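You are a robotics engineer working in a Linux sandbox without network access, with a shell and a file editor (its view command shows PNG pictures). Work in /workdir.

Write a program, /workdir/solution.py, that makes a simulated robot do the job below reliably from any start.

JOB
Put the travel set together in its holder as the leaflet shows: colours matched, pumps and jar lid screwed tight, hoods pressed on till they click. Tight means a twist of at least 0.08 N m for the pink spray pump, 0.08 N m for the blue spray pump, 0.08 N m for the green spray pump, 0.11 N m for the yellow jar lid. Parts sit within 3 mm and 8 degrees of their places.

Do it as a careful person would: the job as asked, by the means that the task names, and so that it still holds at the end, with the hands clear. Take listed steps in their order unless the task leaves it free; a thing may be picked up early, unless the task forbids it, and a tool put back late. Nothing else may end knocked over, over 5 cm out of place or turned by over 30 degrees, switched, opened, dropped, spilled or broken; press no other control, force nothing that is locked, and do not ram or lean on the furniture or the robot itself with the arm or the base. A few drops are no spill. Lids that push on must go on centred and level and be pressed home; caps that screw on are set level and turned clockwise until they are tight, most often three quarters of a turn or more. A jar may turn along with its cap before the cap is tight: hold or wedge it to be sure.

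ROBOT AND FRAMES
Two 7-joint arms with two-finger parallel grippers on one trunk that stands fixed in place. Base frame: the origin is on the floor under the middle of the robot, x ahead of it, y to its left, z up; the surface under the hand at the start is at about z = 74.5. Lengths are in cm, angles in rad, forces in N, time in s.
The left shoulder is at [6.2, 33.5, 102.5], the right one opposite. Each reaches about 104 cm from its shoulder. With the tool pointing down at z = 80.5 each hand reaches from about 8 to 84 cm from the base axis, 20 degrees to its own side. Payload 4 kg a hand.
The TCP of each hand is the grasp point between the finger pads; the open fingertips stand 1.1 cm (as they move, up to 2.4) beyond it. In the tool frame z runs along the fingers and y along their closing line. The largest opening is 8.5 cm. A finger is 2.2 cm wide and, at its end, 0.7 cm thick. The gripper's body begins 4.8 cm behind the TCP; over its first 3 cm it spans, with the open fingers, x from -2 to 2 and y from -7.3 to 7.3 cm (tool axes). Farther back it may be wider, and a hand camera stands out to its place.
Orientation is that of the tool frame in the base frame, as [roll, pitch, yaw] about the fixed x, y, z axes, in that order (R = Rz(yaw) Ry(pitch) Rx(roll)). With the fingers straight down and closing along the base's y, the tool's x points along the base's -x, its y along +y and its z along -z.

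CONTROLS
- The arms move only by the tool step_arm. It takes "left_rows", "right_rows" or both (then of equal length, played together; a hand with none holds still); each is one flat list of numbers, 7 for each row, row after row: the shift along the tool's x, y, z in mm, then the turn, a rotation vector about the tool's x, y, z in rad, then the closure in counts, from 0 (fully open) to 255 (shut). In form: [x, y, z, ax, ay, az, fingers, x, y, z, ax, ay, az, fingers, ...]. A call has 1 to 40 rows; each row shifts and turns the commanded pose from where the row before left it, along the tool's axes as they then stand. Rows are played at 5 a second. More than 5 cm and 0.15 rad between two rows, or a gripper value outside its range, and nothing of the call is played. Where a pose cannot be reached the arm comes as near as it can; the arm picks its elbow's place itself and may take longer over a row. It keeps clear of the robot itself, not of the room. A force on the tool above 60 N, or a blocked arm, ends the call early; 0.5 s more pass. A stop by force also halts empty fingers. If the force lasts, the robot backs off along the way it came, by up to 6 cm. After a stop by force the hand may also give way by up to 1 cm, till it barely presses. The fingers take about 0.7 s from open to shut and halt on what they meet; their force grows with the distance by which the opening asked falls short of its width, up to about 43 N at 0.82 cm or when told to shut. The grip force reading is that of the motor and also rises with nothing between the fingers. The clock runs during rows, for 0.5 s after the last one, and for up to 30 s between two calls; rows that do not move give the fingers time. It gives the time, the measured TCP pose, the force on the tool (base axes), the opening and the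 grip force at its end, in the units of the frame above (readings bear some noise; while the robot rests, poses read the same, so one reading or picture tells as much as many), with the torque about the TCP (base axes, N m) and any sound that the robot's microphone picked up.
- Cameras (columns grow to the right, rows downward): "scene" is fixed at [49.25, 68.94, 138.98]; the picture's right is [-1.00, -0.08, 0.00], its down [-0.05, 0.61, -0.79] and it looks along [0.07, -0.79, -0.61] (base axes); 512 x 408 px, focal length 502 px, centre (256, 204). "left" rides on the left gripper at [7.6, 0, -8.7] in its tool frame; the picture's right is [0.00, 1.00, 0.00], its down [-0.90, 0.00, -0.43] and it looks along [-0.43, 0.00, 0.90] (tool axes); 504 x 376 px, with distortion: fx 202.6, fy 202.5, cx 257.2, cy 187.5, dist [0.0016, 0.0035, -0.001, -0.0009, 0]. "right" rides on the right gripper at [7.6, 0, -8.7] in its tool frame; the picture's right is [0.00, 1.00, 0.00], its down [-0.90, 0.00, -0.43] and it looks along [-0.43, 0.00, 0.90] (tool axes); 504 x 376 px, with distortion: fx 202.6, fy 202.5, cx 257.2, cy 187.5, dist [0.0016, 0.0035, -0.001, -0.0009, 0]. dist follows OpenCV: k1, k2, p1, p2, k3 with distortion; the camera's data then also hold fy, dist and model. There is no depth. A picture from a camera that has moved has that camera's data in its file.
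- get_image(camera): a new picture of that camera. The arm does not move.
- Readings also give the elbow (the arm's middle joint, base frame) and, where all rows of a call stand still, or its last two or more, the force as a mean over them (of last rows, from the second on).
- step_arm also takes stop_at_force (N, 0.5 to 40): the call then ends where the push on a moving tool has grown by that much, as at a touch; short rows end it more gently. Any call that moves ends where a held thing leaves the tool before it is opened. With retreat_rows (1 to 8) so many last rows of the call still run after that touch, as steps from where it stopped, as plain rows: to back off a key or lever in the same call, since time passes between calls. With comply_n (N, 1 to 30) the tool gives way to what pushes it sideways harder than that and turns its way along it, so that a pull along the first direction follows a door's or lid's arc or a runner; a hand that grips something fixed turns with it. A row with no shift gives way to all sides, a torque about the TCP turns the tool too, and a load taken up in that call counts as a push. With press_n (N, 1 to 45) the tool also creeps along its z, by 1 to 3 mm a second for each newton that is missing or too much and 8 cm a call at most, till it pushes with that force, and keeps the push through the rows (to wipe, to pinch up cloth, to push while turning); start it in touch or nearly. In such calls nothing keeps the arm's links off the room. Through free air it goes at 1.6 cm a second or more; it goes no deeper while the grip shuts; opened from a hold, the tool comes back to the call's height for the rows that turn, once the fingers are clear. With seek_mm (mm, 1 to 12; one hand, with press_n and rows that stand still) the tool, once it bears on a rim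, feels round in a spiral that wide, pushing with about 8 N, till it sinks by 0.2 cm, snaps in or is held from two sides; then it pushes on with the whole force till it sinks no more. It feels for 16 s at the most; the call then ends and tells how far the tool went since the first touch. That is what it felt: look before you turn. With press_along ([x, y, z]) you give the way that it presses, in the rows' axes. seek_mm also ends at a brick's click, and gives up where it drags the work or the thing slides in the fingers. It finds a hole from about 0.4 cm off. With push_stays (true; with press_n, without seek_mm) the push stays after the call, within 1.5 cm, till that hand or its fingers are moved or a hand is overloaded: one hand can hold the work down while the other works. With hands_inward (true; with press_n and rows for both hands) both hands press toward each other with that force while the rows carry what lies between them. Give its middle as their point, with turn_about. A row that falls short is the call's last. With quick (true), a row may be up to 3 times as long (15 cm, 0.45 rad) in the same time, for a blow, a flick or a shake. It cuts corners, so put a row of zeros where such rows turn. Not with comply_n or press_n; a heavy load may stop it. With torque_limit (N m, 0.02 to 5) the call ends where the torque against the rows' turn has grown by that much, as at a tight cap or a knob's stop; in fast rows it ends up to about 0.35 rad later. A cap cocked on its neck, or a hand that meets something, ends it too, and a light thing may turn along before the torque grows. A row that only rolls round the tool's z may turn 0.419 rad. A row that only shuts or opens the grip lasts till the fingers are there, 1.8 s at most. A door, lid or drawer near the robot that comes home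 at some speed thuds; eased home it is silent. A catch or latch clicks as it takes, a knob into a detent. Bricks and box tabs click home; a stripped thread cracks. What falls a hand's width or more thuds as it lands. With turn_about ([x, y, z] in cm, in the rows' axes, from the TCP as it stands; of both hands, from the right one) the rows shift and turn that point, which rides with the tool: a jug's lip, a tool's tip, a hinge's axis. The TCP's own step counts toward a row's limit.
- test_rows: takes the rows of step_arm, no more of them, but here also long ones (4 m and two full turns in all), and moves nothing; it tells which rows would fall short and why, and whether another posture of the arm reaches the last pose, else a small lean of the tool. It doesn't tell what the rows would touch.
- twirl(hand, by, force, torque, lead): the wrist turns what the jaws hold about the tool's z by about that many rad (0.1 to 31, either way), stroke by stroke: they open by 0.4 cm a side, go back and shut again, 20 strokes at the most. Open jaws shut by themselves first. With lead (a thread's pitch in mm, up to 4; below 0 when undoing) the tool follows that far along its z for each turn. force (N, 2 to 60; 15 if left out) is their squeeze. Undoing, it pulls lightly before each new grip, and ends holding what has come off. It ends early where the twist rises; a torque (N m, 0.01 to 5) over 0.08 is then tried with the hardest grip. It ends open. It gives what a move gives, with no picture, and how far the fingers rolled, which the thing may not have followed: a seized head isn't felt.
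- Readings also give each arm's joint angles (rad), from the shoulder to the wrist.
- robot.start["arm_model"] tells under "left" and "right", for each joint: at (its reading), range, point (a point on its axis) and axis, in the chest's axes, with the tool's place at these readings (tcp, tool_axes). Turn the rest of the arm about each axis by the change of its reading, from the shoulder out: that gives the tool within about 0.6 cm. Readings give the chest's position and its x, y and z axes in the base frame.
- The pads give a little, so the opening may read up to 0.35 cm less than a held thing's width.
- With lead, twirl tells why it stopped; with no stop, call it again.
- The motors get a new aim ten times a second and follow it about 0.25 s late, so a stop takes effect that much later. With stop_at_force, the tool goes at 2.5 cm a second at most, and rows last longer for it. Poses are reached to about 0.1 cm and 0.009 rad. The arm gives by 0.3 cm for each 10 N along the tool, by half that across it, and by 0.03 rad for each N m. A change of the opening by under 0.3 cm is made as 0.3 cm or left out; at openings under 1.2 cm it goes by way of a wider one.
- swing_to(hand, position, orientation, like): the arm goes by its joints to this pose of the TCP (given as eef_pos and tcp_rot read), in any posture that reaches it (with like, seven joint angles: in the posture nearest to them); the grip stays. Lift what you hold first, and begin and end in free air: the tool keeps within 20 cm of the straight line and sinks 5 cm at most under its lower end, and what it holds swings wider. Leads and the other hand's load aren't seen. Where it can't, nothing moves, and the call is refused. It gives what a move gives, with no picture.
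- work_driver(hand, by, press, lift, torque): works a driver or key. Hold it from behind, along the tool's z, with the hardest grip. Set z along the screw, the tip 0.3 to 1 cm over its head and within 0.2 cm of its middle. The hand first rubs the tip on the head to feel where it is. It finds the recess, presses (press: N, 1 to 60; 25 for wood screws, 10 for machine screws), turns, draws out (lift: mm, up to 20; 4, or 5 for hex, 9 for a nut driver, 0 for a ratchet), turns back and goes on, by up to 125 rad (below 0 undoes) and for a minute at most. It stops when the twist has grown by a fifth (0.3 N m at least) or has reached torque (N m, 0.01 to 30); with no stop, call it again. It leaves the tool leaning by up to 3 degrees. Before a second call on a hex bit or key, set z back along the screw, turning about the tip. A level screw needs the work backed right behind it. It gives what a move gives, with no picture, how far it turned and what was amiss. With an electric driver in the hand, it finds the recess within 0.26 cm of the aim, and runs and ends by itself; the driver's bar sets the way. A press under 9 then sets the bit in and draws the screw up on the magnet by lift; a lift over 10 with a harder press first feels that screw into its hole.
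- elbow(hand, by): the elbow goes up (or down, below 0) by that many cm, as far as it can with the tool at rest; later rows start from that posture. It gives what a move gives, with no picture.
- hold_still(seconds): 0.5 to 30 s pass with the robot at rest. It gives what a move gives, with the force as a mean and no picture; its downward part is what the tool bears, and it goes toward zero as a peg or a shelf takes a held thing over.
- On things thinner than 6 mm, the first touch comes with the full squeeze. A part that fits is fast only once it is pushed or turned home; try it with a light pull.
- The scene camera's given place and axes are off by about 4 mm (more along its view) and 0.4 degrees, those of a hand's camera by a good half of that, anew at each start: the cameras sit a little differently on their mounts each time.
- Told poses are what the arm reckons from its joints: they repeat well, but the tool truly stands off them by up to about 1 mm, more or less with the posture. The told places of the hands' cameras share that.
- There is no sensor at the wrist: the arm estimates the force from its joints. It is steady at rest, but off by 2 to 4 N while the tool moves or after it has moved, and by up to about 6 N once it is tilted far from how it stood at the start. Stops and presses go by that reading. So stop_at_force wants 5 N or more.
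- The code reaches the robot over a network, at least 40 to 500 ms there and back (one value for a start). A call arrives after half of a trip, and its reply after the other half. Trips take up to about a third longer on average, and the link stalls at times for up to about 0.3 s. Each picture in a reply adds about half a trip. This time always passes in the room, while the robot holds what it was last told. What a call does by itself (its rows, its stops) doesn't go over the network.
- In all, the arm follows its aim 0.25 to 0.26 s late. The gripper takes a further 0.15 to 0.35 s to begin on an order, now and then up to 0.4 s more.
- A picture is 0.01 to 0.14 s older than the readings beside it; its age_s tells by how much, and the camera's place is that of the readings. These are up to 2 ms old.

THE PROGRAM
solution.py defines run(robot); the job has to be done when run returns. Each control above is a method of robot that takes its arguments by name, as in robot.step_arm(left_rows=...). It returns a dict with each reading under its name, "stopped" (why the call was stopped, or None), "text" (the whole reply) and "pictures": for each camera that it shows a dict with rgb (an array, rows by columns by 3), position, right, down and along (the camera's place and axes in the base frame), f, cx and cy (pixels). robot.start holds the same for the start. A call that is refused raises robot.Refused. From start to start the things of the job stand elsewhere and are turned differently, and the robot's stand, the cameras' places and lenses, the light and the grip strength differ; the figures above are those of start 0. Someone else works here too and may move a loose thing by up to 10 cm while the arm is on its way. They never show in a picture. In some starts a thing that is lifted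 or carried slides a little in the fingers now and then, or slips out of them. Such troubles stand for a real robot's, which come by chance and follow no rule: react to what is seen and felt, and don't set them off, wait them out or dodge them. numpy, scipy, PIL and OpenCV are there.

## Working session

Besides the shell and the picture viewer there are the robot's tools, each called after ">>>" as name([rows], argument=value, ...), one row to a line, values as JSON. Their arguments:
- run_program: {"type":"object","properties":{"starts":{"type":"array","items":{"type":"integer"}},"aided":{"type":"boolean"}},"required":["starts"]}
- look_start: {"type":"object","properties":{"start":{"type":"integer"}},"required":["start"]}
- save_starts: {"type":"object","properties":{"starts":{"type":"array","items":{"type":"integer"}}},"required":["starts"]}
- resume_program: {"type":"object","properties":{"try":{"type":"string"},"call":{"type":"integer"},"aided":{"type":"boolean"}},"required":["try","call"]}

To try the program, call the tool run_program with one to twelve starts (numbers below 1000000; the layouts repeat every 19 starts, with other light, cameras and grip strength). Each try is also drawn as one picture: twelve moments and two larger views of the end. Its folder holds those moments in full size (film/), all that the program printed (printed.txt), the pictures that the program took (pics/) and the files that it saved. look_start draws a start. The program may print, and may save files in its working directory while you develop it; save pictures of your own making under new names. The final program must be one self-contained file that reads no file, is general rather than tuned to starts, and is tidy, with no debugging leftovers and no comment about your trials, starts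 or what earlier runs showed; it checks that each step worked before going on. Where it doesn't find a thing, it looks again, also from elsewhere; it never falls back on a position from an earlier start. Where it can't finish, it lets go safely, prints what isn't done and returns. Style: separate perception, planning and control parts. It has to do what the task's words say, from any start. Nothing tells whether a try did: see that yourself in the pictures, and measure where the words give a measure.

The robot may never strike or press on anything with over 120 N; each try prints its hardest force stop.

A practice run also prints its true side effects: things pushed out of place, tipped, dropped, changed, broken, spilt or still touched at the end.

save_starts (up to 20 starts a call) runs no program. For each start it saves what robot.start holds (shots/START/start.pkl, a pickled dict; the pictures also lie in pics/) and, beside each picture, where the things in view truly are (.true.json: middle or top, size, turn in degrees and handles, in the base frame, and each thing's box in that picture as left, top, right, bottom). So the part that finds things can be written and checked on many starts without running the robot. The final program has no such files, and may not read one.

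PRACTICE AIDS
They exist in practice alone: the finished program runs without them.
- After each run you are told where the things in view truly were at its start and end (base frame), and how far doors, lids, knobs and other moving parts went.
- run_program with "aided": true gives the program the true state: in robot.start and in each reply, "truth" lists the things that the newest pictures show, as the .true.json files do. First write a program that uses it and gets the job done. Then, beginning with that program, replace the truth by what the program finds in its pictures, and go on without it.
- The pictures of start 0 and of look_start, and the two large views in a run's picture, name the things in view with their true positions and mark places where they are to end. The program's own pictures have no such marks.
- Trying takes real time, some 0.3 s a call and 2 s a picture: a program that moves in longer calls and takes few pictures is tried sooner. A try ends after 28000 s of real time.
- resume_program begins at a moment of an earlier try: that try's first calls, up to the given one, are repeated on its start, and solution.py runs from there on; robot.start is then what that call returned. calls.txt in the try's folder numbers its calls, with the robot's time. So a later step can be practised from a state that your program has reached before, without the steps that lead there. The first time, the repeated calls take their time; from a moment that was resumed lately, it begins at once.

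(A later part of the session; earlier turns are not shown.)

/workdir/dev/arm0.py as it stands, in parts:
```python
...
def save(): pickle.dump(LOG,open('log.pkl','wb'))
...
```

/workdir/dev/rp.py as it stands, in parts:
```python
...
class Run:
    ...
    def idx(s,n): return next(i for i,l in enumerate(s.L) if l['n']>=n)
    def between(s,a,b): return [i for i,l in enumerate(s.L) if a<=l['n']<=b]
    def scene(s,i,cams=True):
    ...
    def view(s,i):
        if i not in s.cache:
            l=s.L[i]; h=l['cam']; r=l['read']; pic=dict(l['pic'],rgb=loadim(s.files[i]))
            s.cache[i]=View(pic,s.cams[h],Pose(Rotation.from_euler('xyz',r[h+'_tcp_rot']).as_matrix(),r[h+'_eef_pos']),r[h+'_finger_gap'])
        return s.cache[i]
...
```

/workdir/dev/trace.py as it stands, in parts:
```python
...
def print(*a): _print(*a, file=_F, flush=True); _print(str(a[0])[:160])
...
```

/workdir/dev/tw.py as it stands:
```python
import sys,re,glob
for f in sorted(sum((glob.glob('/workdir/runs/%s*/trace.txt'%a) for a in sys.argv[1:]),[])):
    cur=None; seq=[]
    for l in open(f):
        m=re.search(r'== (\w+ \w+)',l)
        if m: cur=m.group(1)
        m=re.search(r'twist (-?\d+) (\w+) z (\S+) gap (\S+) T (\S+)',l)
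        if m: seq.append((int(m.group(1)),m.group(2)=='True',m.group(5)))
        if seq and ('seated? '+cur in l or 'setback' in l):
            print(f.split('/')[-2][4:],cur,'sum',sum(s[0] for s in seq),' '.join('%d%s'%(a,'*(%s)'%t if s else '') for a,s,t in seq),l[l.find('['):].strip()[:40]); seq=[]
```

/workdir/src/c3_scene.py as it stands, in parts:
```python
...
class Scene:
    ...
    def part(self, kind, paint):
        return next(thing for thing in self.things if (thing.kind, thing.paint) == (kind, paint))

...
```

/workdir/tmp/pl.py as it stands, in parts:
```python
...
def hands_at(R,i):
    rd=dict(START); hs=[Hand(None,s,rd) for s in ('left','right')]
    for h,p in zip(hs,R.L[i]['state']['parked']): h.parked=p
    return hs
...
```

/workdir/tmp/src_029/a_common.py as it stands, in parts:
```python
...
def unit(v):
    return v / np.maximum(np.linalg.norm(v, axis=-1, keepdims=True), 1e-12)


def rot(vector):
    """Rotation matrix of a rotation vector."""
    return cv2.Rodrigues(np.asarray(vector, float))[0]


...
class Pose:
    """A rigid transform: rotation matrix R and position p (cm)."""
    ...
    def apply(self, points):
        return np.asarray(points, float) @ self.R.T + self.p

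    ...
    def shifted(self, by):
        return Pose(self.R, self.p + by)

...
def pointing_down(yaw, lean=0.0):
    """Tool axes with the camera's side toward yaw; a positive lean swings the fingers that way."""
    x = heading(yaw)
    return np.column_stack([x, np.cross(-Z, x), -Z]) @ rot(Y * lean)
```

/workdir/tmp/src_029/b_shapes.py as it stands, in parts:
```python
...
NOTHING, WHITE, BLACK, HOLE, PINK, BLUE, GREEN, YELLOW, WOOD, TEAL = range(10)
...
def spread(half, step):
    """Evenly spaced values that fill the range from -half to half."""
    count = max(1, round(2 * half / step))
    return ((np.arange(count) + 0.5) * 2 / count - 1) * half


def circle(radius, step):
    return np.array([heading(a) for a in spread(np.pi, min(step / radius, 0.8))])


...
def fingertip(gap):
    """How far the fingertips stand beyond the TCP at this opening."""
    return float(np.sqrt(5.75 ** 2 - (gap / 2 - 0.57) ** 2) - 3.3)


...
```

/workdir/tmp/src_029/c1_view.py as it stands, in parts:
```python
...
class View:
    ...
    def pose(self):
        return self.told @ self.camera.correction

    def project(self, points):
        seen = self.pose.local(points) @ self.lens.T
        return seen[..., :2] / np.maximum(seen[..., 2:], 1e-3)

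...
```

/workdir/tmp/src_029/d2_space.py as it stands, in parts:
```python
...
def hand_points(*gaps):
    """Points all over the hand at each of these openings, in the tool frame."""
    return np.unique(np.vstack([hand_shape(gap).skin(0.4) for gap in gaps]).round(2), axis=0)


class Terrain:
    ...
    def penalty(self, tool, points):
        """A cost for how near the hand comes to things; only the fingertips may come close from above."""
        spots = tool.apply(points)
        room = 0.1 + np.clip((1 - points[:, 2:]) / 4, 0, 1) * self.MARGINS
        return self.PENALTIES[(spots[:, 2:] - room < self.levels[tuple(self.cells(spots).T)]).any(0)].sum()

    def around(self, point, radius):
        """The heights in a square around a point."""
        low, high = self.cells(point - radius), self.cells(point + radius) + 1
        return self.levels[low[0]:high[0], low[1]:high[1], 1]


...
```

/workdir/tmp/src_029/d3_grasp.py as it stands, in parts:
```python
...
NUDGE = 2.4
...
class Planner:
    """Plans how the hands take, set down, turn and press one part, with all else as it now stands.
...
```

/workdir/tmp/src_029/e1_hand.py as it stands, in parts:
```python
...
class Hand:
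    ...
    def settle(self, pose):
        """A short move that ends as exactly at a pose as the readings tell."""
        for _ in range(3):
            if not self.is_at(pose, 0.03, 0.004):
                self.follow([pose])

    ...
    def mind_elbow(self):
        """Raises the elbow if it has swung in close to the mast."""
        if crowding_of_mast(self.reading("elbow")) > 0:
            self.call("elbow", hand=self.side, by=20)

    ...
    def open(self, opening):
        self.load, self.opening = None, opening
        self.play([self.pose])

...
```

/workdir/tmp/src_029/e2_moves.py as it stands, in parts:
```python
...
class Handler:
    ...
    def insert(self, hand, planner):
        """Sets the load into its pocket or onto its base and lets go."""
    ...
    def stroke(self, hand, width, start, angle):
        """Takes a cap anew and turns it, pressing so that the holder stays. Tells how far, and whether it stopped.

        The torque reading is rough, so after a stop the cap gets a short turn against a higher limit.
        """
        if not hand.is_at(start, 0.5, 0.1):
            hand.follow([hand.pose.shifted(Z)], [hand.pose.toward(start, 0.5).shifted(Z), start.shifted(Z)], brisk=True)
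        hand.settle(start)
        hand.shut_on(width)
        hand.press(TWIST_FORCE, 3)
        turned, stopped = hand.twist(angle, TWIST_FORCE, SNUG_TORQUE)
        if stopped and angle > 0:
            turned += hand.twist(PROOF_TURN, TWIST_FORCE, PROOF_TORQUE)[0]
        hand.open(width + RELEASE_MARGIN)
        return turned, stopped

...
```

```bash
cd /workdir && grep -c "" runs/029_*/trace.txt; grep "leant\|ELBOW\|nearmast" runs/029_*/trace.txt | sed 's/np.float64//g; s/array//g' | cut -c1-170 | head -30; python dev/tw.py 029 | cut -c1-200 | head -60
```

```text
runs/029_start121/trace.txt:226
runs/029_start122/trace.txt:237
runs/029_start125/trace.txt:230
runs/029_start126/trace.txt:314
runs/029_start128/trace.txt:261
runs/029_start131/trace.txt:253
runs/029_start132/trace.txt:250
runs/029_start133/trace.txt:237
runs/029_start134/trace.txt:240
runs/029_start136/trace.txt:256
runs/029_start137/trace.txt:149
runs/029_start138/trace.txt:245
runs/029_start125/trace.txt: 687.9 #398     ELBOW right [3.91, -7.21, 135.61] -> [12.1, -15.59, 140.3] tcp [-0.02 -0.04 -0.03]
runs/029_start126/trace.txt: 707.1 #464     ELBOW left [7.91, 5.5, 134.3] -> [18.59, 15.79, 138.7] tcp [ 0.01 -0.05  0.01]
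runs/029_start126/trace.txt: 762.1 #493     nearmast left [5.39, -1.19, 126.9] ['advance', 'fasten', 'screw', 'stroke', 'follow', 'play']
runs/029_start126/trace.txt: 765.5 #494     nearmast left [5.51, -1.3, 126.81] ['advance', 'fasten', 'screw', 'stroke', 'settle', 'follow', 'play']
runs/029_start126/trace.txt: 766.5 #495     nearmast left [5.5, -1.41, 126.7] ['advance', 'fasten', 'screw', 'stroke', 'settle', 'follow', 'play']
runs/029_start126/trace.txt: 767.4 #496     nearmast left [5.5, -1.31, 126.81] ['advance', 'fasten', 'screw', 'stroke', 'settle', 'follow', 'play']
runs/029_start126/trace.txt: 768.4 #497     nearmast left [5.5, -1.31, 126.81] ['advance', 'fasten', 'screw', 'stroke', 'shut_on', 'open', 'play']
runs/029_start126/trace.txt: 769.5 #498     nearmast left [5.6, -1.32, 126.91] ['advance', 'fasten', 'screw', 'stroke', 'press', 'play']
runs/029_start126/trace.txt: 778.6 #501     nearmast left [4.28, -2.89, 124.49] ['advance', 'fasten', 'screw', 'stroke', 'follow', 'play']
runs/029_start126/trace.txt: 782.0 #502     nearmast left [4.68, -2.9, 124.5] ['advance', 'fasten', 'screw', 'stroke', 'settle', 'follow', 'play']
runs/029_start126/trace.txt: 782.9 #503     nearmast left [4.4, -2.9, 124.41] ['advance', 'fasten', 'screw', 'stroke', 'settle', 'follow', 'play']
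runs/029_start126/trace.txt: 783.9 #504     nearmast left [4.49, -2.88, 124.39] ['advance', 'fasten', 'screw', 'stroke', 'settle', 'follow', 'play']
runs/029_start126/trace.txt: 784.9 #505     nearmast left [4.49, -2.88, 124.39] ['advance', 'fasten', 'screw', 'stroke', 'shut_on', 'open', 'play']
runs/029_start126/trace.txt: 786.2 #506     nearmast left [4.61, -2.91, 124.4] ['advance', 'fasten', 'screw', 'stroke', 'press', 'play']
runs/029_start126/trace.txt: 795.1 #509     nearmast left [3.7, -4.48, 121.39] ['advance', 'fasten', 'screw', 'stroke', 'follow', 'play']
runs/029_start126/trace.txt: 798.5 #510     nearmast left [3.91, -4.59, 121.21] ['advance', 'fasten', 'screw', 'stroke', 'settle', 'follow', 'play']
runs/029_start126/trace.txt: 799.5 #511     nearmast left [3.81, -4.61, 121.4] ['advance', 'fasten', 'screw', 'stroke', 'settle', 'follow', 'play']
runs/029_start126/trace.txt: 800.4 #512     nearmast left [3.88, -4.7, 121.1] ['advance', 'fasten', 'screw', 'stroke', 'settle', 'follow', 'play']
runs/029_start126/trace.txt: 801.4 #513     nearmast left [3.88, -4.7, 121.1] ['advance', 'fasten', 'screw', 'stroke', 'shut_on', 'open', 'play']
runs/029_start126/trace.txt: 802.7 #514     nearmast left [3.98, -4.69, 121.19] ['advance', 'fasten', 'screw', 'stroke', 'press', 'play']
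runs/029_start126/trace.txt: 803.9 #515     nearmast left [3.98, -4.5, 121.6] ['advance', 'fasten', 'screw', 'stroke', 'twist', 'play']
runs/029_start126/trace.txt: 804.8 #516     nearmast left [4.39, -3.71, 123.0] ['advance', 'fasten', 'screw', 'stroke', 'twist', 'play']
runs/029_start126/trace.txt: 806.6 #517     nearmast left [4.3, -3.69, 123.11] ['advance', 'fasten', 'screw', 'stroke', 'open', 'play']
runs/029_start126/trace.txt: 808.2 #518     nearmast left [4.01, -4.1, 122.3] ['advance', 'fasten', 'screw', 'stroke', 'follow', 'play']
runs/029_start126/trace.txt: 809.7 #519     nearmast left [3.91, -4.39, 121.68] ['advance', 'fasten', 'screw', 'stroke', 'settle', 'follow', 'play']
runs/029_start126/trace.txt: 810.7 #520     nearmast left [3.88, -4.3, 121.9] ['advance', 'fasten', 'screw', 'stroke', 'settle', 'follow', 'play']
runs/029_start126/trace.txt: 811.8 #521     nearmast left [3.88, -4.3, 121.9] ['advance', 'fasten', 'screw', 'stroke', 'settle', 'follow', 'play']
runs/029_start126/trace.txt: 812.7 #522     nearmast left [3.88, -4.3, 121.9] ['advance', 'fasten', 'screw', 'stroke', 'shut_on', 'open', 'play']
runs/029_start126/trace.txt: 813.9 #523     nearmast left [4.0, -4.31, 121.91] ['advance', 'fasten', 'screw', 'stroke', 'press', 'play']
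runs/029_start126/trace.txt: 815.0 #524     nearmast left [4.0, -4.2, 122.11] ['advance', 'fasten', 'screw', 'stroke', 'twist', 'play']
start121 pink pump sum 756 148 148 148 148 134*(-0.02) 17 7*(-0.07) 6*(-0.05) [-0.45 -0.24 -4.85] tilt 0.4
start121 blue pump sum 777 148 148 148 147 137*(-0.04) 17 15*(0.04) 17 [ 0.41  0.24 -4.5 ] tilt 1.3
start121 green pump sum 754 147 148 148 148 133*(-0.14) 3*(-0.04) 10*(0.11) 17 [ 0.03  0.68 -4.42] tilt 1.1
start121 yellow lid sum 572 83 83 83 83 83 83 43*(0.05) 5*(0.01) 3*(0.05) 9*(-0.05) 11*(-0.03) 3*(-0.01) [ 0.19  0.13 -5.37] tilt 0.4
start122 pink pump sum 762 148 148 148 148 133*(0.1) 17 3*(0.1) 17 [-0.15 -0.1  -4.76] tilt 0.1
start122 blue pump sum 750 147 148 148 147 124*(0.07) 17 2*(0.04) 17 [ 0.13 -0.35 -4.75] tilt 0.2
start122 green pump sum 753 148 148 148 148 126*(0.12) 16 2*(0.02) 17*(0.29) [ 0.47 -0.3  -4.94] tilt 0.2
start122 yellow lid sum 560 83 83 83 82 83 83 51*(-0.04) 5*(-0.05) 4*(0.01) 3*(0.06) [-0.46  0.03 -5.61] tilt 1.3
start125 pink pump sum 787 82*(-0.02) 17 148 148 148 148 60*(-0.07) 17 2*(0.03) 17 [ 0.29  0.16 -4.88] tilt 0.5
start125 blue pump sum 760 148 147 148 148 131*(0.24) 17 4*(0.11) 17 [ 0.71  0.53 -4.66] tilt 0.7
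start125 green pump sum 769 148 148 148 148 133*(0.06) 17 10*(0.13) 17 [ 0.3  -0.02 -4.37] tilt 1.0
start125 yellow lid sum 578 83 83 22*(0.03) 17 83 82 83 83 10*(0.0) 13*(-0.13) 2*(0.1) 17 [-0.27  0.13 -5.31] tilt 0.5
start126 pink pump sum 782 148 148 147 148 131*(0.0) 17 26*(-0.04) 17 [ 0.34 -0.34 -4.34] tilt 1.4
start126 blue pump sum 776 148 148 148 148 147 2*(0.0) 17 1*(-0.03) 17 [-0.24 -0.38 -4.26] tilt 2.8
start126 green pump sum 780 137 138 138 138 138 55*(-0.27) 15*(0.07) 4*(-0.04) 17 [ 0.58 -0.89 -4.52] tilt 0.8
start126 yellow lid sum 568 83 83 83 63*(0.0) 17 59*(-0.02) 17 83 52*(-0.04) 8*(-0.12) 3*(-0.14) 17 [ 0.25 -0.62 -5.01] tilt 0.4
start128 pink pump sum 752 148 147 148 148 122*(0.09) 17 5*(-0.01) 17 [ 0.04  0.56 -4.32] tilt 0.9
start128 blue pump sum 747 148 103*(0.0) 17 148 112*(-0.17) 17 17*(-0.04) 18 82*(0.05) 17 51*(0.03) 17 [ 0.39  0.19 -3.66] tilt 1.3
start128 green pump sum 772 147 148 148 82*(-0.13) 17 148 40*(-0.08) 17 8*(0.14) 17 [ 0.67 -0.05 -4.14] tilt 0.8
start128 yellow lid sum 572 83*(0.48) 17 82 16*(0.15) 17 83 32*(0.04) 17 83 83 29*(0.21) 4*(-0.03) 1*(0.12) 5*(0.19) 3*(0.24) 17 [-0.39  0.07 -4.98] tilt 0.5
start131 blue pump sum 767 27*(0.02) 17 78*(-0.09) 17 63*(-0.02) 17 147 148 147 41*(-0.02) 17 31*(-0.04) 17 [ 0.21  0.06 -4.55] tilt 0.7
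start131 green pump sum 767 148 148 148 148 136*(-0.02) 17 5*(-0.06) 17 [ 0.33 -0.65 -4.66] tilt 0.3
start131 pink pump sum 792 148 148 148 148 111*(-0.2) 17 67*(-0.13) 5*(-0.11) [ 0.29 -0.31 -4.77] tilt 0.5
start131 yellow lid sum 559 83 83 83 83 83 74*(-0.18) 17 27*(-0.03) 16 6*(0.01) 4*(-0.09) [-0.47  0.1  -4.93] tilt 0.7
start132 pink pump sum 743 148 148 148 148 16*(-0.01) 17 102*(0.23) 16 [ 0.37  0.39 -4.38] tilt 0.3
start132 blue pump sum 769 148 148 148 148 138*(0.21) 17 5*(0.26) 17 [ 0.53 -0.23 -4.4 ] tilt 1.2
start132 green pump sum 754 23*(0.57) 17 25*(0.22) 17 148 148 148 148 42*(0.16) 17 4*(0.3) 17 [ 0.35 -0.29 -4.36] tilt 0.5
start132 yellow lid sum 562 83 82 83 82 83 83 37*(0.04) 13*(0.12) 3*(0.0) 13*(0.03) [ 0.13 -0.12 -3.89] tilt 0.6
start133 pink pump sum 765 148 148 148 148 147 2*(-0.12) 5*(-0.1) 2*(0.06) 17 [-0.08  0.02 -5.01] tilt 0.7
start133 blue pump sum 742 148 148 148 148 92*(-0.26) 17 28*(-0.14) 13*(-0.13) [ 0.36 -0.06 -5.29] tilt 1.0
start133 green pump sum 742 148 148 148 148 131*(-0.15) 5*(-0.08) 6*(-0.06) 8*(-0.02) [-0.39 -0.02 -5.21] tilt 0.7
start133 yellow lid sum 570 83 83 83 83 83 46*(0.17) 17 67*(0.02) 4*(0.07) 5*(0.2) 4*(0.15) 2*(0.19) 10*(0.14) [ 0.33 -0.56 -5.46] tilt 0.7
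start134 pink pump sum 777 148 148 148 148 148 2*(0.04) 17 1*(-0.11) 17 [ 0.11 -0.31 -3.85] tilt 0.5
start134 blue pump sum 761 148 148 148 148 130*(0.02) 17 5*(0.09) 17 [-0.   -0.02 -3.95] tilt 0.4
start134 green pump sum 765 148 148 148 148 145*(0.07) 9*(0.11) 2*(0.09) 17 [ 0.35  0.37 -3.92] tilt 0.4
start134 yellow lid sum 571 22*(0.13) 17 87*(0.15) 17 17*(0.13) 17 88 88 88 87 16*(0.15) 10*(0.05) 1*(-0.03) 16*(0.1) [-1.07 -0.36 -4.73] tilt 1.7
start136 blue pump sum 769 148 148 148 148 141*(-0.12) 16*(0.14) 3*(-0.22) 17 [-0.07  0.4  -4.82] tilt 0.3
start136 green pump sum 753 148 148 148 148 122*(-0.05) 17 19*(0.02) 3*(0.04) [-0.04  0.26 -4.85] tilt 0.2
start136 pink pump sum 739 43*(-0.02) 17 148 148 148 148 17*(-0.04) 17 36*(-0.1) 17 [ 0.85  0.47 -5.02] tilt 0.2
start136 yellow lid sum 561 83 83 83 82 82 82 41*(0.17) 9*(0.33) 3*(0.23) 13*(0.29) [-0.81 -0.04 -4.94] tilt 1.2
start138 pink pump sum 738 148 147 148 148 121*(-0.14) 9*(0.02) 3*(-0.2) 4*(0.06) 5*(-0.06) 5*(-0.08) [ 0.31  0.31 -4.37] tilt 0.3
start138 blue pump sum 749 148 148 148 148 136*(0.0) 4*(-0.01) 5*(0.01) 12*(0.04) [ 0.06 -0.47 -5.2 ] tilt 0.1
start138 green pump sum 744 148 148 148 148 132*(0.03) 7*(-0.01) 10*(-0.05) 3*(0.03) [-0.46  0.29 -5.29] tilt 0.4
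start138 yellow lid sum 561 88 88 88 88 88 87 7*(0.02) 7*(0.1) 5*(-0.03) 3*(-0.1) 3*(-0.05) 3*(-0.01) 2*(0.12) 4*(0.12) [ 0.17  0.69 -4.93] tilt 1.2
```

```bash
cd /workdir && grep -v nearmast runs/029_start126/trace.txt | sed 's/np.float64//g; s/array//g; s/  */ /g' | awk '/== green pump/{f=1} f' | head -75 | cut -c1-210; grep -c nearmast runs/029_*/trace.txt; grep nearmast runs/029_start126/trace.txt | tail -12 | cut -c1-150; cat src/d1_kin.py
```

```text
 832.8 #537 == green pump 0.0
 848.4 #548 located [ 49.39 -37.3 76.56] [-0.23 -0.97 -0. ] 
 848.4 #548 plan ('right', (15.6), 'w0.4+0.7', 'tilt 31 yaw 74', 'RELAY')
 854.5 #551 drift green pump (([ 0.63, -0.54, -0.02]), ([-0. , 0. , -0.1])) 
 859.4 #553 drift green pump (([ 0.79, -0.22, -0.09]), ([ 0. , -0. , 0.4])) 
 866.7 #559 !! setback the fingers shut to 0.0 cm instead of 0.4 cm ['run', 'run', 'assemble', 'advance', 'bring', 'pick', 'shut_on']
green pump: the fingers shut to 0.0 cm instead of 0.4 cm
 876.1 #569 set green pump LOOSE UNFAST 
 876.1 #569 == green pump 0.6
 885.7 #578 located [ 48.87 -37.27 76.56] [-0.26 -0.97 -0. ] 
 885.7 #578 plan None
 885.7 #578 NUDGE None
 885.7 #578 !! setback no grip takes the green pump to its place ['_run_code', '<module>', 'run', 'run', 'assemble', 'advance', 'bring']
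green pump: no grip takes the green pump to its place
 896.6 #587 set green pump LOOSE UNFAST 
 896.6 #587 == green pump 1.2
 905.9 #596 located [ 48.84 -37.3 76.56] [-0.25 -0.97 -0. ] 
 905.9 #596 plan None
 905.9 #596 NUDGE None
 905.9 #596 !! setback no grip takes the green pump to its place ['_run_code', '<module>', 'run', 'run', 'assemble', 'advance', 'bring']
green pump: no grip takes the green pump to its place
 917.4 #605 set green pump LOOSE UNFAST 
 917.4 #605 == green pump 1.7999999999999998
 926.0 #614 located [ 48.9 -37.3 76.56] [-0.25 -0.97 -0. ] 
 926.0 #614 plan None
 926.0 #614 NUDGE ('right', ([ 49.8 , -37.31, 80.21]), 'tilt 0 yaw -11', ([ 2.38, -0.31, 0. ]))
 932.4 #617 drift green pump (([-0.22, 0.12, 0.03]), ([ 0. , -0. , 0.3])) 
 943.3 #623 touch True left [ 0.08 -0.02 0.94] F [-1.7, -1.1, 1.3]
 956.7 #634 located [ 49.12 -37.34 76.56] [-0.22 -0.98 -0. ] 
 956.7 #634 plan None
 956.7 #634 NUDGE ('right', ([ 49.98, -37.45, 80.18]), 'tilt 0 yaw -19', ([ 2.38, -0.31, 0. ]))
 962.9 #637 drift green pump (([ 0.02, -0.85, -0.02]), ([ 0. , -0. , -0.1])) 
 973.5 #643 touch True left [0.09 0.02 1.03] F [-2.1, 0.2, 0.4]
 988.1 #654 located [ 49.95 -37.5 76.56] [-0.22 -0.98 -0. ] 
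 988.1 #654 plan ('right', (15.1), 'w0.4+0.7', 'tilt 35 yaw -107', 'RELAY')
 995.1 #657 drift green pump (([ 0.33, -0.3 , -0.08]), ([ 0. , -0. , 0.2])) 
1000.3 #659 drift green pump (([ 0.25, -0.3 , 0.89]), ([ 0.1, -0. , 0.4])) 
1008.8 #666 in hand None pred fit 
1008.8 #668 step_arm {'stopped in row 10 (right hand)': 'the held thing left the tool; the commanded pose is now the measured one'}
1011.5 #668 !! setback the green pump slipped out of the fingers ['set_down', 'bring_over', 'go', 'travel', 'follow', 'play', 'call', 'lose_load']
green pump: the green pump slipped out of the fingers
1020.2 #677 set green pump LOOSE UNFAST 
1020.2 #677 == green pump 2.4
1038.2 #695 located [ 60.19 -32.27 75.76] [-0.13 -0.99 -0. ] 
1038.2 #695 plan None
1038.2 #695 NUDGE ('right', ([ 59.8 , -31.7 , 79.35]), 'tilt 0 yaw 139', ([-2.38, -0.31, 0. ]))
1045.7 #698 drift green pump (([ 0.39, 1.23, -0.09]), ([-0. , 0. , -0.3])) 
1057.2 #704 touch True left [ 0. -0.02 0.95] F [-1.8, -0.5, 0.3]
1069.8 #715 located [ 58.89 -32.13 75.83] [-0.13 -0.99 -0.06] 
1069.8 #715 plan ('right', (10.6), 'w0.4+1.2', 'tilt 15 yaw 81', 'RELAY')
1077.0 #718 drift green pump (([ 0.34, -0.03, -0.01]), ([-0. , 0. , 0.3])) 
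1081.5 #720 drift green pump (([ 0.39, -0.07, 0.03]), ([-0. , 0. , 0.3])) 
1089.7 #727 in hand None pred fit 
1093.1 #730 in hand None pred fit 
1104.1 #733 touch True left [-0.03 -0.05 0.64] F [-1.8, 0.3, -0.7]
1114.2 #744 located [ 47.76 -10.8 75.76] [-1. -0. -0.] 
1114.2 #744 plan ('right', (9.5), 'w2.5+1.9', 'tilt 30 yaw 0', '')
1119.4 #747 drift green pump (([-1.02, -0.56, -0.02]), ([ 0., -0., 0.])) 
1124.1 #749 drift green pump (([-1.34, -0.24, 0.02]), ([ 0. , -0. , 0.1])) 
1132.9 #756 in hand None pred fit 
1137.2 #759 in hand None pred fit 
1137.2 #759 drift holder (([-0.06, -2.42, -0.87]), ([ 0. , 0.1, -0.4])) 
1140.0 #761 in hand None pred fit 
1140.0 #761 drift holder (([-0.25, -3.04, -0.81]), ([ 0. , 0.1, -0.1])) 
1140.0 #761 feel tilt 60 yaw -67
1146.4 #766 touch True left [-0.02 0.02 7.95] F [-2.5, 0.4, 1.6]
1157.3 #769 touch True left [-0.06 0.12 1.13] F [-0.1, 1.8, 1.0]
1164.3 #774 drift holder (([-0.43, 0.31, 0.58]), ([-0. , 0.3, -0.1])) 
1182.9 #785 twist 137 False z 85.08 gap 2.56 T -0.24 
1198.8 #793 twist 138 False z 85.03 gap 2.52 T -0.09 
1214.7 #801 twist 138 False z 85.08 gap 2.52 T -0.04 
1230.7 #809 twist 138 False z 85.02 gap 2.56 T -0.02 
1246.8 #817 twist 138 False z 85.05 gap 2.52 T 0.05 
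1260.5 #825 twist 55 True z 84.89 gap 2.52 T -0.27 
1262.8 #826 twist 15 True z 84.60 gap 2.56 T 0.07 P
runs/029_start121/trace.txt:0
runs/029_start122/trace.txt:0
runs/029_start125/trace.txt:0
runs/029_start126/trace.txt:31
runs/029_start128/trace.txt:0
runs/029_start131/trace.txt:1
runs/029_start132/trace.txt:1
runs/029_start133/trace.txt:0
runs/029_start134/trace.txt:0
runs/029_start136/trace.txt:0
runs/029_start137/trace.txt:0
runs/029_start138/trace.txt:0
 804.8 #516     nearmast left [4.39, -3.71, 123.0] ['advance', 'fasten', 'screw', 'stroke', 'twist', 'play']
 806.6 #517     nearmast left [4.3, -3.69, 123.11] ['advance', 'fasten', 'screw', 'stroke', 'open', 'play']
 808.2 #518     nearmast left [4.01, -4.1, 122.3] ['advance', 'fasten', 'screw', 'stroke', 'follow', 'play']
 809.7 #519     nearmast left [3.91, -4.39, 121.68] ['advance', 'fasten', 'screw', 'stroke', 'settle', 'follow', 'play']
 810.7 #520     nearmast left [3.88, -4.3, 121.9] ['advance', 'fasten', 'screw', 'stroke', 'settle', 'follow', 'play']
 811.8 #521     nearmast left [3.88, -4.3, 121.9] ['advance', 'fasten', 'screw', 'stroke', 'settle', 'follow', 'play']
 812.7 #522     nearmast left [3.88, -4.3, 121.9] ['advance', 'fasten', 'screw', 'stroke', 'shut_on', 'open', 'play']
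 813.9 #523     nearmast left [4.0, -4.31, 121.91] ['advance', 'fasten', 'screw', 'stroke', 'press', 'play']
 815.0 #524     nearmast left [4.0, -4.2, 122.11] ['advance', 'fasten', 'screw', 'stroke', 'twist', 'play']
 815.9 #525     nearmast left [4.51, -3.41, 123.6] ['advance', 'fasten', 'screw', 'stroke', 'twist', 'play']
 817.7 #526     nearmast left [4.51, -3.41, 123.6] ['advance', 'fasten', 'screw', 'stroke', 'open', 'play']
 819.7 #527     nearmast left [4.1, -1.61, 126.28] ['advance', 'fasten', 'screw', 'withdraw', 'follow', 'play']
# ======================================================================== planning: reach

MAST = np.array([-5.0, 0.0])
MAST_ROOM = 15.0


def crowding_of_mast(elbows):
    """How far elbows reach into the room that is left around the mast between the robot's arms."""
    return np.maximum(MAST_ROOM - np.linalg.norm(np.asarray(elbows)[..., :2] - MAST, axis=-1), 0)


class Kinematics:
    """The arm as a ball shoulder, a hinged elbow and a ball wrist."""

    SWIVELS = np.radians(np.arange(-70, 71, 5))
    INWARD_DRIFT = np.radians(36)  # how far the arm may let its elbow swing in from the highest place

    def __init__(self, model, chest):
        points, axes = chest.apply(model["point"]), np.array(model["axis"]) @ chest.R.T
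        self.limits = np.array(model["range"])
        self.shoulder = points[1]
        self.outward = np.sign(self.shoulder[1])
        self.upper = np.linalg.norm(points[3] - points[1])
        self.fore = np.linalg.norm(points[5] - points[3])
        self.hand = np.linalg.norm(chest.apply(model["tcp"]) - points[5])
        self.signs, R = np.ones(7), np.eye(3)
        for i, reading in enumerate(model["at"]):
            own = Y if i % 2 else Z
            self.signs[i] = np.sign(axes[i] @ (R @ own))
            R = R @ rot(own * self.signs[i] * reading)
        self.mount = R.T @ chest.R @ np.array(model["tool_axes"]).T

    def forward(self, joints):
        R, p = np.eye(3), self.shoulder.copy()
        for i, length in enumerate((0, self.upper, 0, self.fore, 0, self.hand, 0)):
            R = R @ rot((Y if i % 2 else Z) * self.signs[i] * joints[i])
            p += length * R[:, 2]
        return Pose(R @ self.mount, p)

    def drawn_in(self, pose, least, most):
        """The pose moved level till the wrist is between these distances from the shoulder."""
        reach = pose.p - self.hand * pose.axis - self.shoulder
        span = np.clip(np.linalg.norm(reach), least, most)
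        level = reach * (1, 1, 0)
        return pose.shifted(unit(level) * np.sqrt(max(span ** 2 - reach[2] ** 2, 0)) - level)

    def span(self, pose):
        return float(np.linalg.norm(pose.p - self.hand * pose.axis - self.shoulder))

    def roll_between(self, start, end):
        """How far the tool rolls about its own z while the joints go straight from start to end."""
        turns = [self.forward(joints).R for joints in np.linspace(start, end, 20)]
        return sum(rotvec(a.T @ b)[2] for a, b in zip(turns, turns[1:]))

    def solve(self, pose):
        """Joint angles for a tool pose and a cost for their comfort; None and inf if out of reach."""
        wrist = pose.p - self.hand * pose.axis
        span = np.linalg.norm(wrist - self.shoulder)
        to_other_arm = np.linalg.norm(wrist - self.shoulder * (1, -1, 1))
        if not 27.0 < span < self.upper + self.fore - 1.0 or to_other_arm < 18.0:
            return None, np.inf
        line = (wrist - self.shoulder) / span
        up = unit(Z - line * line[2])
        out = np.cross(up, line) * self.outward
        along = (self.upper ** 2 - self.fore ** 2 + span ** 2) / (2 * span)
        radial = np.outer(np.cos(self.SWIVELS), up) + np.outer(np.sin(self.SWIVELS), out)
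        upper = unit(along * line + np.sqrt(self.upper ** 2 - along ** 2) * radial)
        fore = unit(span * line - self.upper * upper)
        hand = np.broadcast_to(pose.axis, fore.shape)
        hinges = [unit(np.cross(a, b)) for a, b in ((Z, upper), (upper, fore), (fore, hand))]
        flange_y = (pose.R @ self.mount.T)[:, 1]

        def twist(a, b, about):
            return np.arctan2((np.cross(a, b) * about).sum(-1), (a * b).sum(-1))

        def bend(a, b):
            return np.arccos(np.clip((a * b).sum(-1), -1, 1))

        joints = self.signs * np.column_stack([
            twist(Y, hinges[0], Z), bend(Z, upper), twist(hinges[0], hinges[1], upper),
            bend(upper, fore), twist(hinges[1], hinges[2], fore), bend(fore, hand),
            twist(hinges[2], flange_y, hand)])
        behind = np.abs(joints[:, 0]) > np.pi / 2
        joints[behind, 1] *= -1
        for i in (0, 2):
            joints[behind, i] -= np.pi * np.sign(joints[behind, i])
        margin = np.minimum(joints - self.limits[:, 0], self.limits[:, 1] - joints)[:, 3:]
        cost = 2 * (self.SWIVELS - 0.15) ** 2 + (10 * np.maximum(0.4 - margin, 0) ** 2).sum(1)
        cost += 0.1 * max(span - (self.upper + self.fore - 4), 0) ** 2
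        to_trunk = np.hypot(wrist[0] - self.shoulder[0], max(self.outward * wrist[1], 0))
        elbows = self.shoulder + self.upper * upper[self.SWIVELS > -self.INWARD_DRIFT]
        cost += 0.012 * max(22.0 - to_trunk, 0) ** 2 + 0.04 * crowding_of_mast(elbows).max() ** 2
        valid = (margin.min(1) > 0.08) & (joints[:, 5] > 0.2)
        if not valid.any():
            return None, np.inf
        best = np.argmin(np.where(valid, cost, np.inf))
        return joints[best], float(cost[best])
```

```bash
cd /workdir && python - <<'EOF'
p='src/e2_moves.py'; s=open(p).read()
s=s.replace('''start.shifted(Z)], brisk=True)
        hand.settle(start)
''','''start.shifted(Z)], brisk=True)
        hand.mind_elbow()
        hand.settle(start)
''')
open(p,'w').write(s)
EOF
cat tmp/pl.py | head -30; sed -n 1,228p src/b_shapes.py | grep -n "def rack_shape" ; sed -n '/def pump_shape/,/^FITS/p' src/b_shapes.py | head -90
python - <<'EOF'
import sys; sys.path.insert(0,'/workdir/dev')
from rp import *
R=Run('029_start126')
ii=R.between(570,578)
ims=[]
for i in ii:
    S=R.scene(R.idx(580)); v=R.view(i); t=S.part('pump',GREEN)
    c=v.project(t.centre).astype(int); im=np.pad(v.rgb,((90,90),(90,90),(0,0)))[c[1]:c[1]+180,c[0]:c[0]+180]
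    ims.append(cv2.resize(im,None,fx=2.5,fy=2.5,interpolation=cv2.INTER_CUBIC))
from PIL import Image
Image.fromarray(np.hstack(ims)).save('tmp/a.png')
EOF
```

```text
import sys; sys.path.insert(0,'/workdir/dev')
from rp import *
START=pickle.load(open('/workdir/shots/0/start.pkl','rb'))
def hands_at(R,i):
    rd=dict(START); hs=[Hand(None,s,rd) for s in ('left','right')]
    for h,p in zip(hs,R.L[i]['state']['parked']): h.parked=p
    return hs
def desc(t): return t and (t.hand.side,round(t.cost,1),'w%.1f'%t.grip.width,'tilt %.0f yaw %.0f'%(np.degrees(angle_between(t.tool.axis,-Z)),np.degrees(t.tool.yaw)),t.rest and (t.rest.p,t.rest.axis))
if __name__=='__main__':
    R=Run('027_start119'); i=R.idx(316); S=R.scene(i); p=S.part('pump',PINK); print(p.pose.p,p.pose.axis)
    for k in range(3):
        P=Planner(S,hands_at(R,i),p,0.0); ways=grips(p,S.random); goal=S.goal(p)
        print('direct',desc(P.transfer(ways,p.pose,goal,True,30)))
        t=P.plan(); print('plan',desc(t))
        if t.rest: print('  2nd',desc(P.transfer(ways,t.rest,goal,True,30)))
205:def rack_shape():
def pump_shape(paint):
    return Shape([drum(1.26, (0, 1.5), paint), drum(0.83, (1.5, 2.08), paint),
                  drum(0.65, (2.08, 3.5), WHITE), drum(0.37, (-1.5, 0), WHITE),
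                  drum(0.2, (-6.2, -1.5), WHITE)])


def hood_shape(paint):
    return Shape([drum(1.15, (0, 2.6), paint)])


def lid_shape(paint):
    return Shape([drum(2.07, (0, 1.3), paint)])


@dataclass(frozen=True)
class Fit:
    """How a kind of part is held and where it goes."""

    base: str             # the kind of thing that it sits on
    set_at: float         # its height over the base's origin when just set on
    home_at: float        # and when fastened
    slack: float          # how much higher it may be let go
    overrun: float        # how much deeper the fingers need room
    pinch_heights: tuple  # where on its main body the grip may be centred
    turns: float = 0.0    # the length of its thread


FITS = {"bottle": Fit("holder", POCKET_FLOOR, POCKET_FLOOR, 1.2, 0.3, (5.9, 5.0, 6.6)),
```

View /workdir/tmp/a.png

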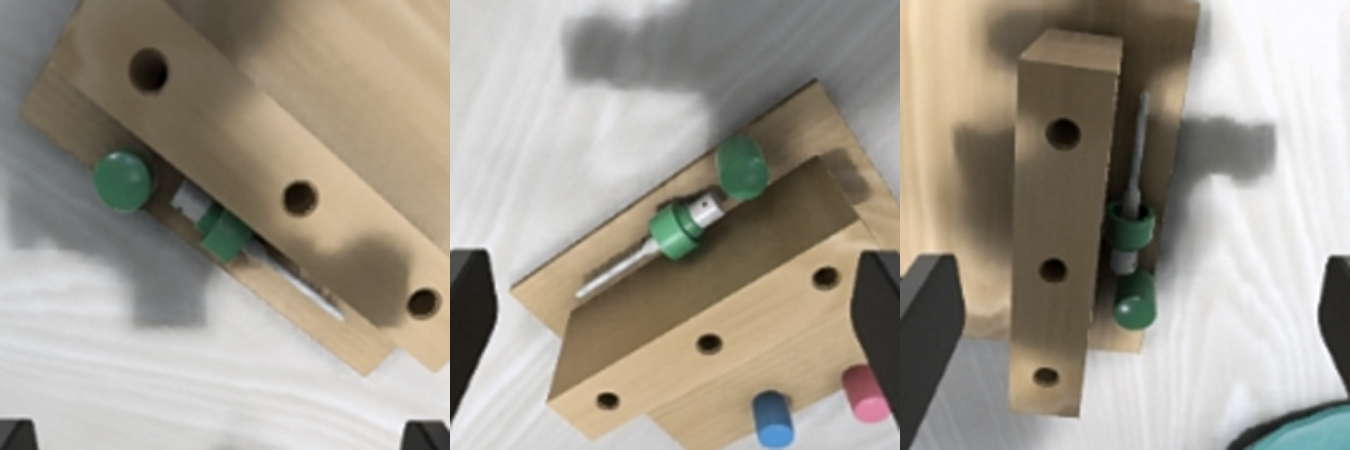

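```bash
cd /workdir && sed -n '/^def pointing_down/,/^$/p' src/a_common.py src/b_shapes.py; sed -n '/^def fingertip/,/^def holder_shape/p' src/b_shapes.py | head -50; cat > tmp/nd.py <<'EOF'
import sys; sys.path.insert(0,'/workdir/tmp')
from pl import *
R=Run('029_start126')
for n in (579,597,615,635):
    i=R.idx(n); S=R.scene(i); p=S.part('pump',GREEN); P=Planner(S,hands_at(R,i),p,0.0)
    spots=p.pose.apply(p.model.outline); top = spots[spots[:, 2] > spots[:, 2].max() - 0.15].mean(0)
    shift = NUDGE * min(circle(1.0, 0.26), key=lambda way: P.terrain.around(top + 3 * way, 4.0).mean())
    print(n,top,shift)
    for tip in (0,0.15,0.3):
        opts=[]
        for yaw, offset in itertools.product(spread(np.pi, 0.13), np.linspace(-0.9, 0.9, 7)):
            turn=rot(np.cross(Z,unit(shift))*tip)@pointing_down(yaw)
            tool = Pose(turn, top + turn@(offset,0,-fingertip(0.0)))
            cost = sum(P.terrain.penalty(tool.shifted(by+Z*0.2*(tip>0)), hand_points(0.0)) for by in (0 * shift, shift))
            if cost<np.inf: opts.append((round(0.2*cost+3*abs(offset),1),round(np.degrees(yaw)),round(offset,1)))
        print('  ',tip,len(opts),[tuple(map(float,o)) for o in sorted(opts)[:4]])
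EOF
python tmp/nd.py
```

```text
def pointing_down(yaw, lean=0.0):
    """Tool axes with the camera's side toward yaw; a positive lean swings the fingers that way."""
    x = heading(yaw)
    return np.column_stack([x, np.cross(-Z, x), -Z]) @ rot(Y * lean)
# ======================================================================== shapes of things

def fingertip(gap):
    """How far the fingertips stand beyond the TCP at this opening."""
    return float(np.sqrt(5.75 ** 2 - (gap / 2 - 0.57) ** 2) - 3.3)


def hand_shape(gap, fingers_only=False):
    """The gripper with its camera and wrist, in the tool frame."""
    tip, pad = fingertip(gap), gap / 2
    solids = [box(about(0, 4), about(0, min(14.6, 12.4 + gap / 2)), (-7.8, -4.8), BLACK)]
    for side in (-1, 1):
        solids += [box(about(0, 2.2), (side * pad, side * (pad + 0.8)), (tip - 3.8, tip), BLACK),
                   box(about(0, 2.2), (side * pad, side * (pad + 1.45)), (tip - 3.8, tip - 1.6), BLACK),
                   box(about(0, 3.9), (side * pad, side * (pad + 3.05)), (-5.5, tip - 3.6), BLACK)]
    if not fingers_only:
        solids += [drum(4.3, (-14, -6.3), BLACK), drum(4.8, (-30, -14), BLACK),
                   box((3, 9.6), about(0, 4.4), (-12.5, -8), BLACK),
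                   box((-7, -3), about(0, 4), (-13.5, -8.5), BLACK)]
    return Shape(solids)
579 [ 48.78 -37.06  77.78] [ 2.38 -0.31  0.  ]
   0 0 []
   0.15 10 [(2.9, -19.0, 0.9), (2.9, 161.0, -0.9), (3.3, -11.0, 0.9), (3.3, 169.0, -0.9)]
   0.3 72 [(1.5, -19.0, 0.3), (1.5, -11.0, 0.3), (1.5, 161.0, -0.3), (1.5, 169.0, -0.3)]
597 [ 48.89 -37.13  77.73] [ 2.38 -0.31  0.  ]
   0 0 []
   0.15 12 [(2.4, -19.0, 0.6), (2.4, -11.0, 0.6), (2.4, 161.0, -0.6), (2.4, 169.0, -0.6)]
   0.3 84 [(1.5, -19.0, 0.3), (1.5, -11.0, 0.3), (1.5, 161.0, -0.3), (1.5, 169.0, -0.3)]
615 [ 48.92 -37.13  77.79] [ 2.38 -0.31  0.  ]
   0 2 [(4.3, -11.0, 0.9), (4.3, 169.0, -0.9)]
   0.15 12 [(2.4, -19.0, 0.6), (2.4, -11.0, 0.6), (2.4, 161.0, -0.6), (2.4, 169.0, -0.6)]
   0.3 136 [(1.1, -19.0, 0.3), (1.1, 161.0, -0.3), (1.5, -34.0, 0.3), (1.5, -26.0, 0.3)]
635 [ 49.13 -37.16  77.75] [ 2.38 -0.31  0.  ]
   0 4 [(3.3, -19.0, 0.9), (3.3, -11.0, 0.9), (3.3, 161.0, -0.9), (3.3, 169.0, -0.9)]
   0.15 20 [(1.5, -11.0, 0.3), (1.5, 169.0, -0.3), (2.0, -19.0, 0.6), (2.0, -11.0, 0.6)]
   0.3 198 [(0.6, -26.0, -0.0), (0.6, -19.0, -0.0), (0.6, -11.0, -0.0), (0.6, 154.0, -0.0)]
```

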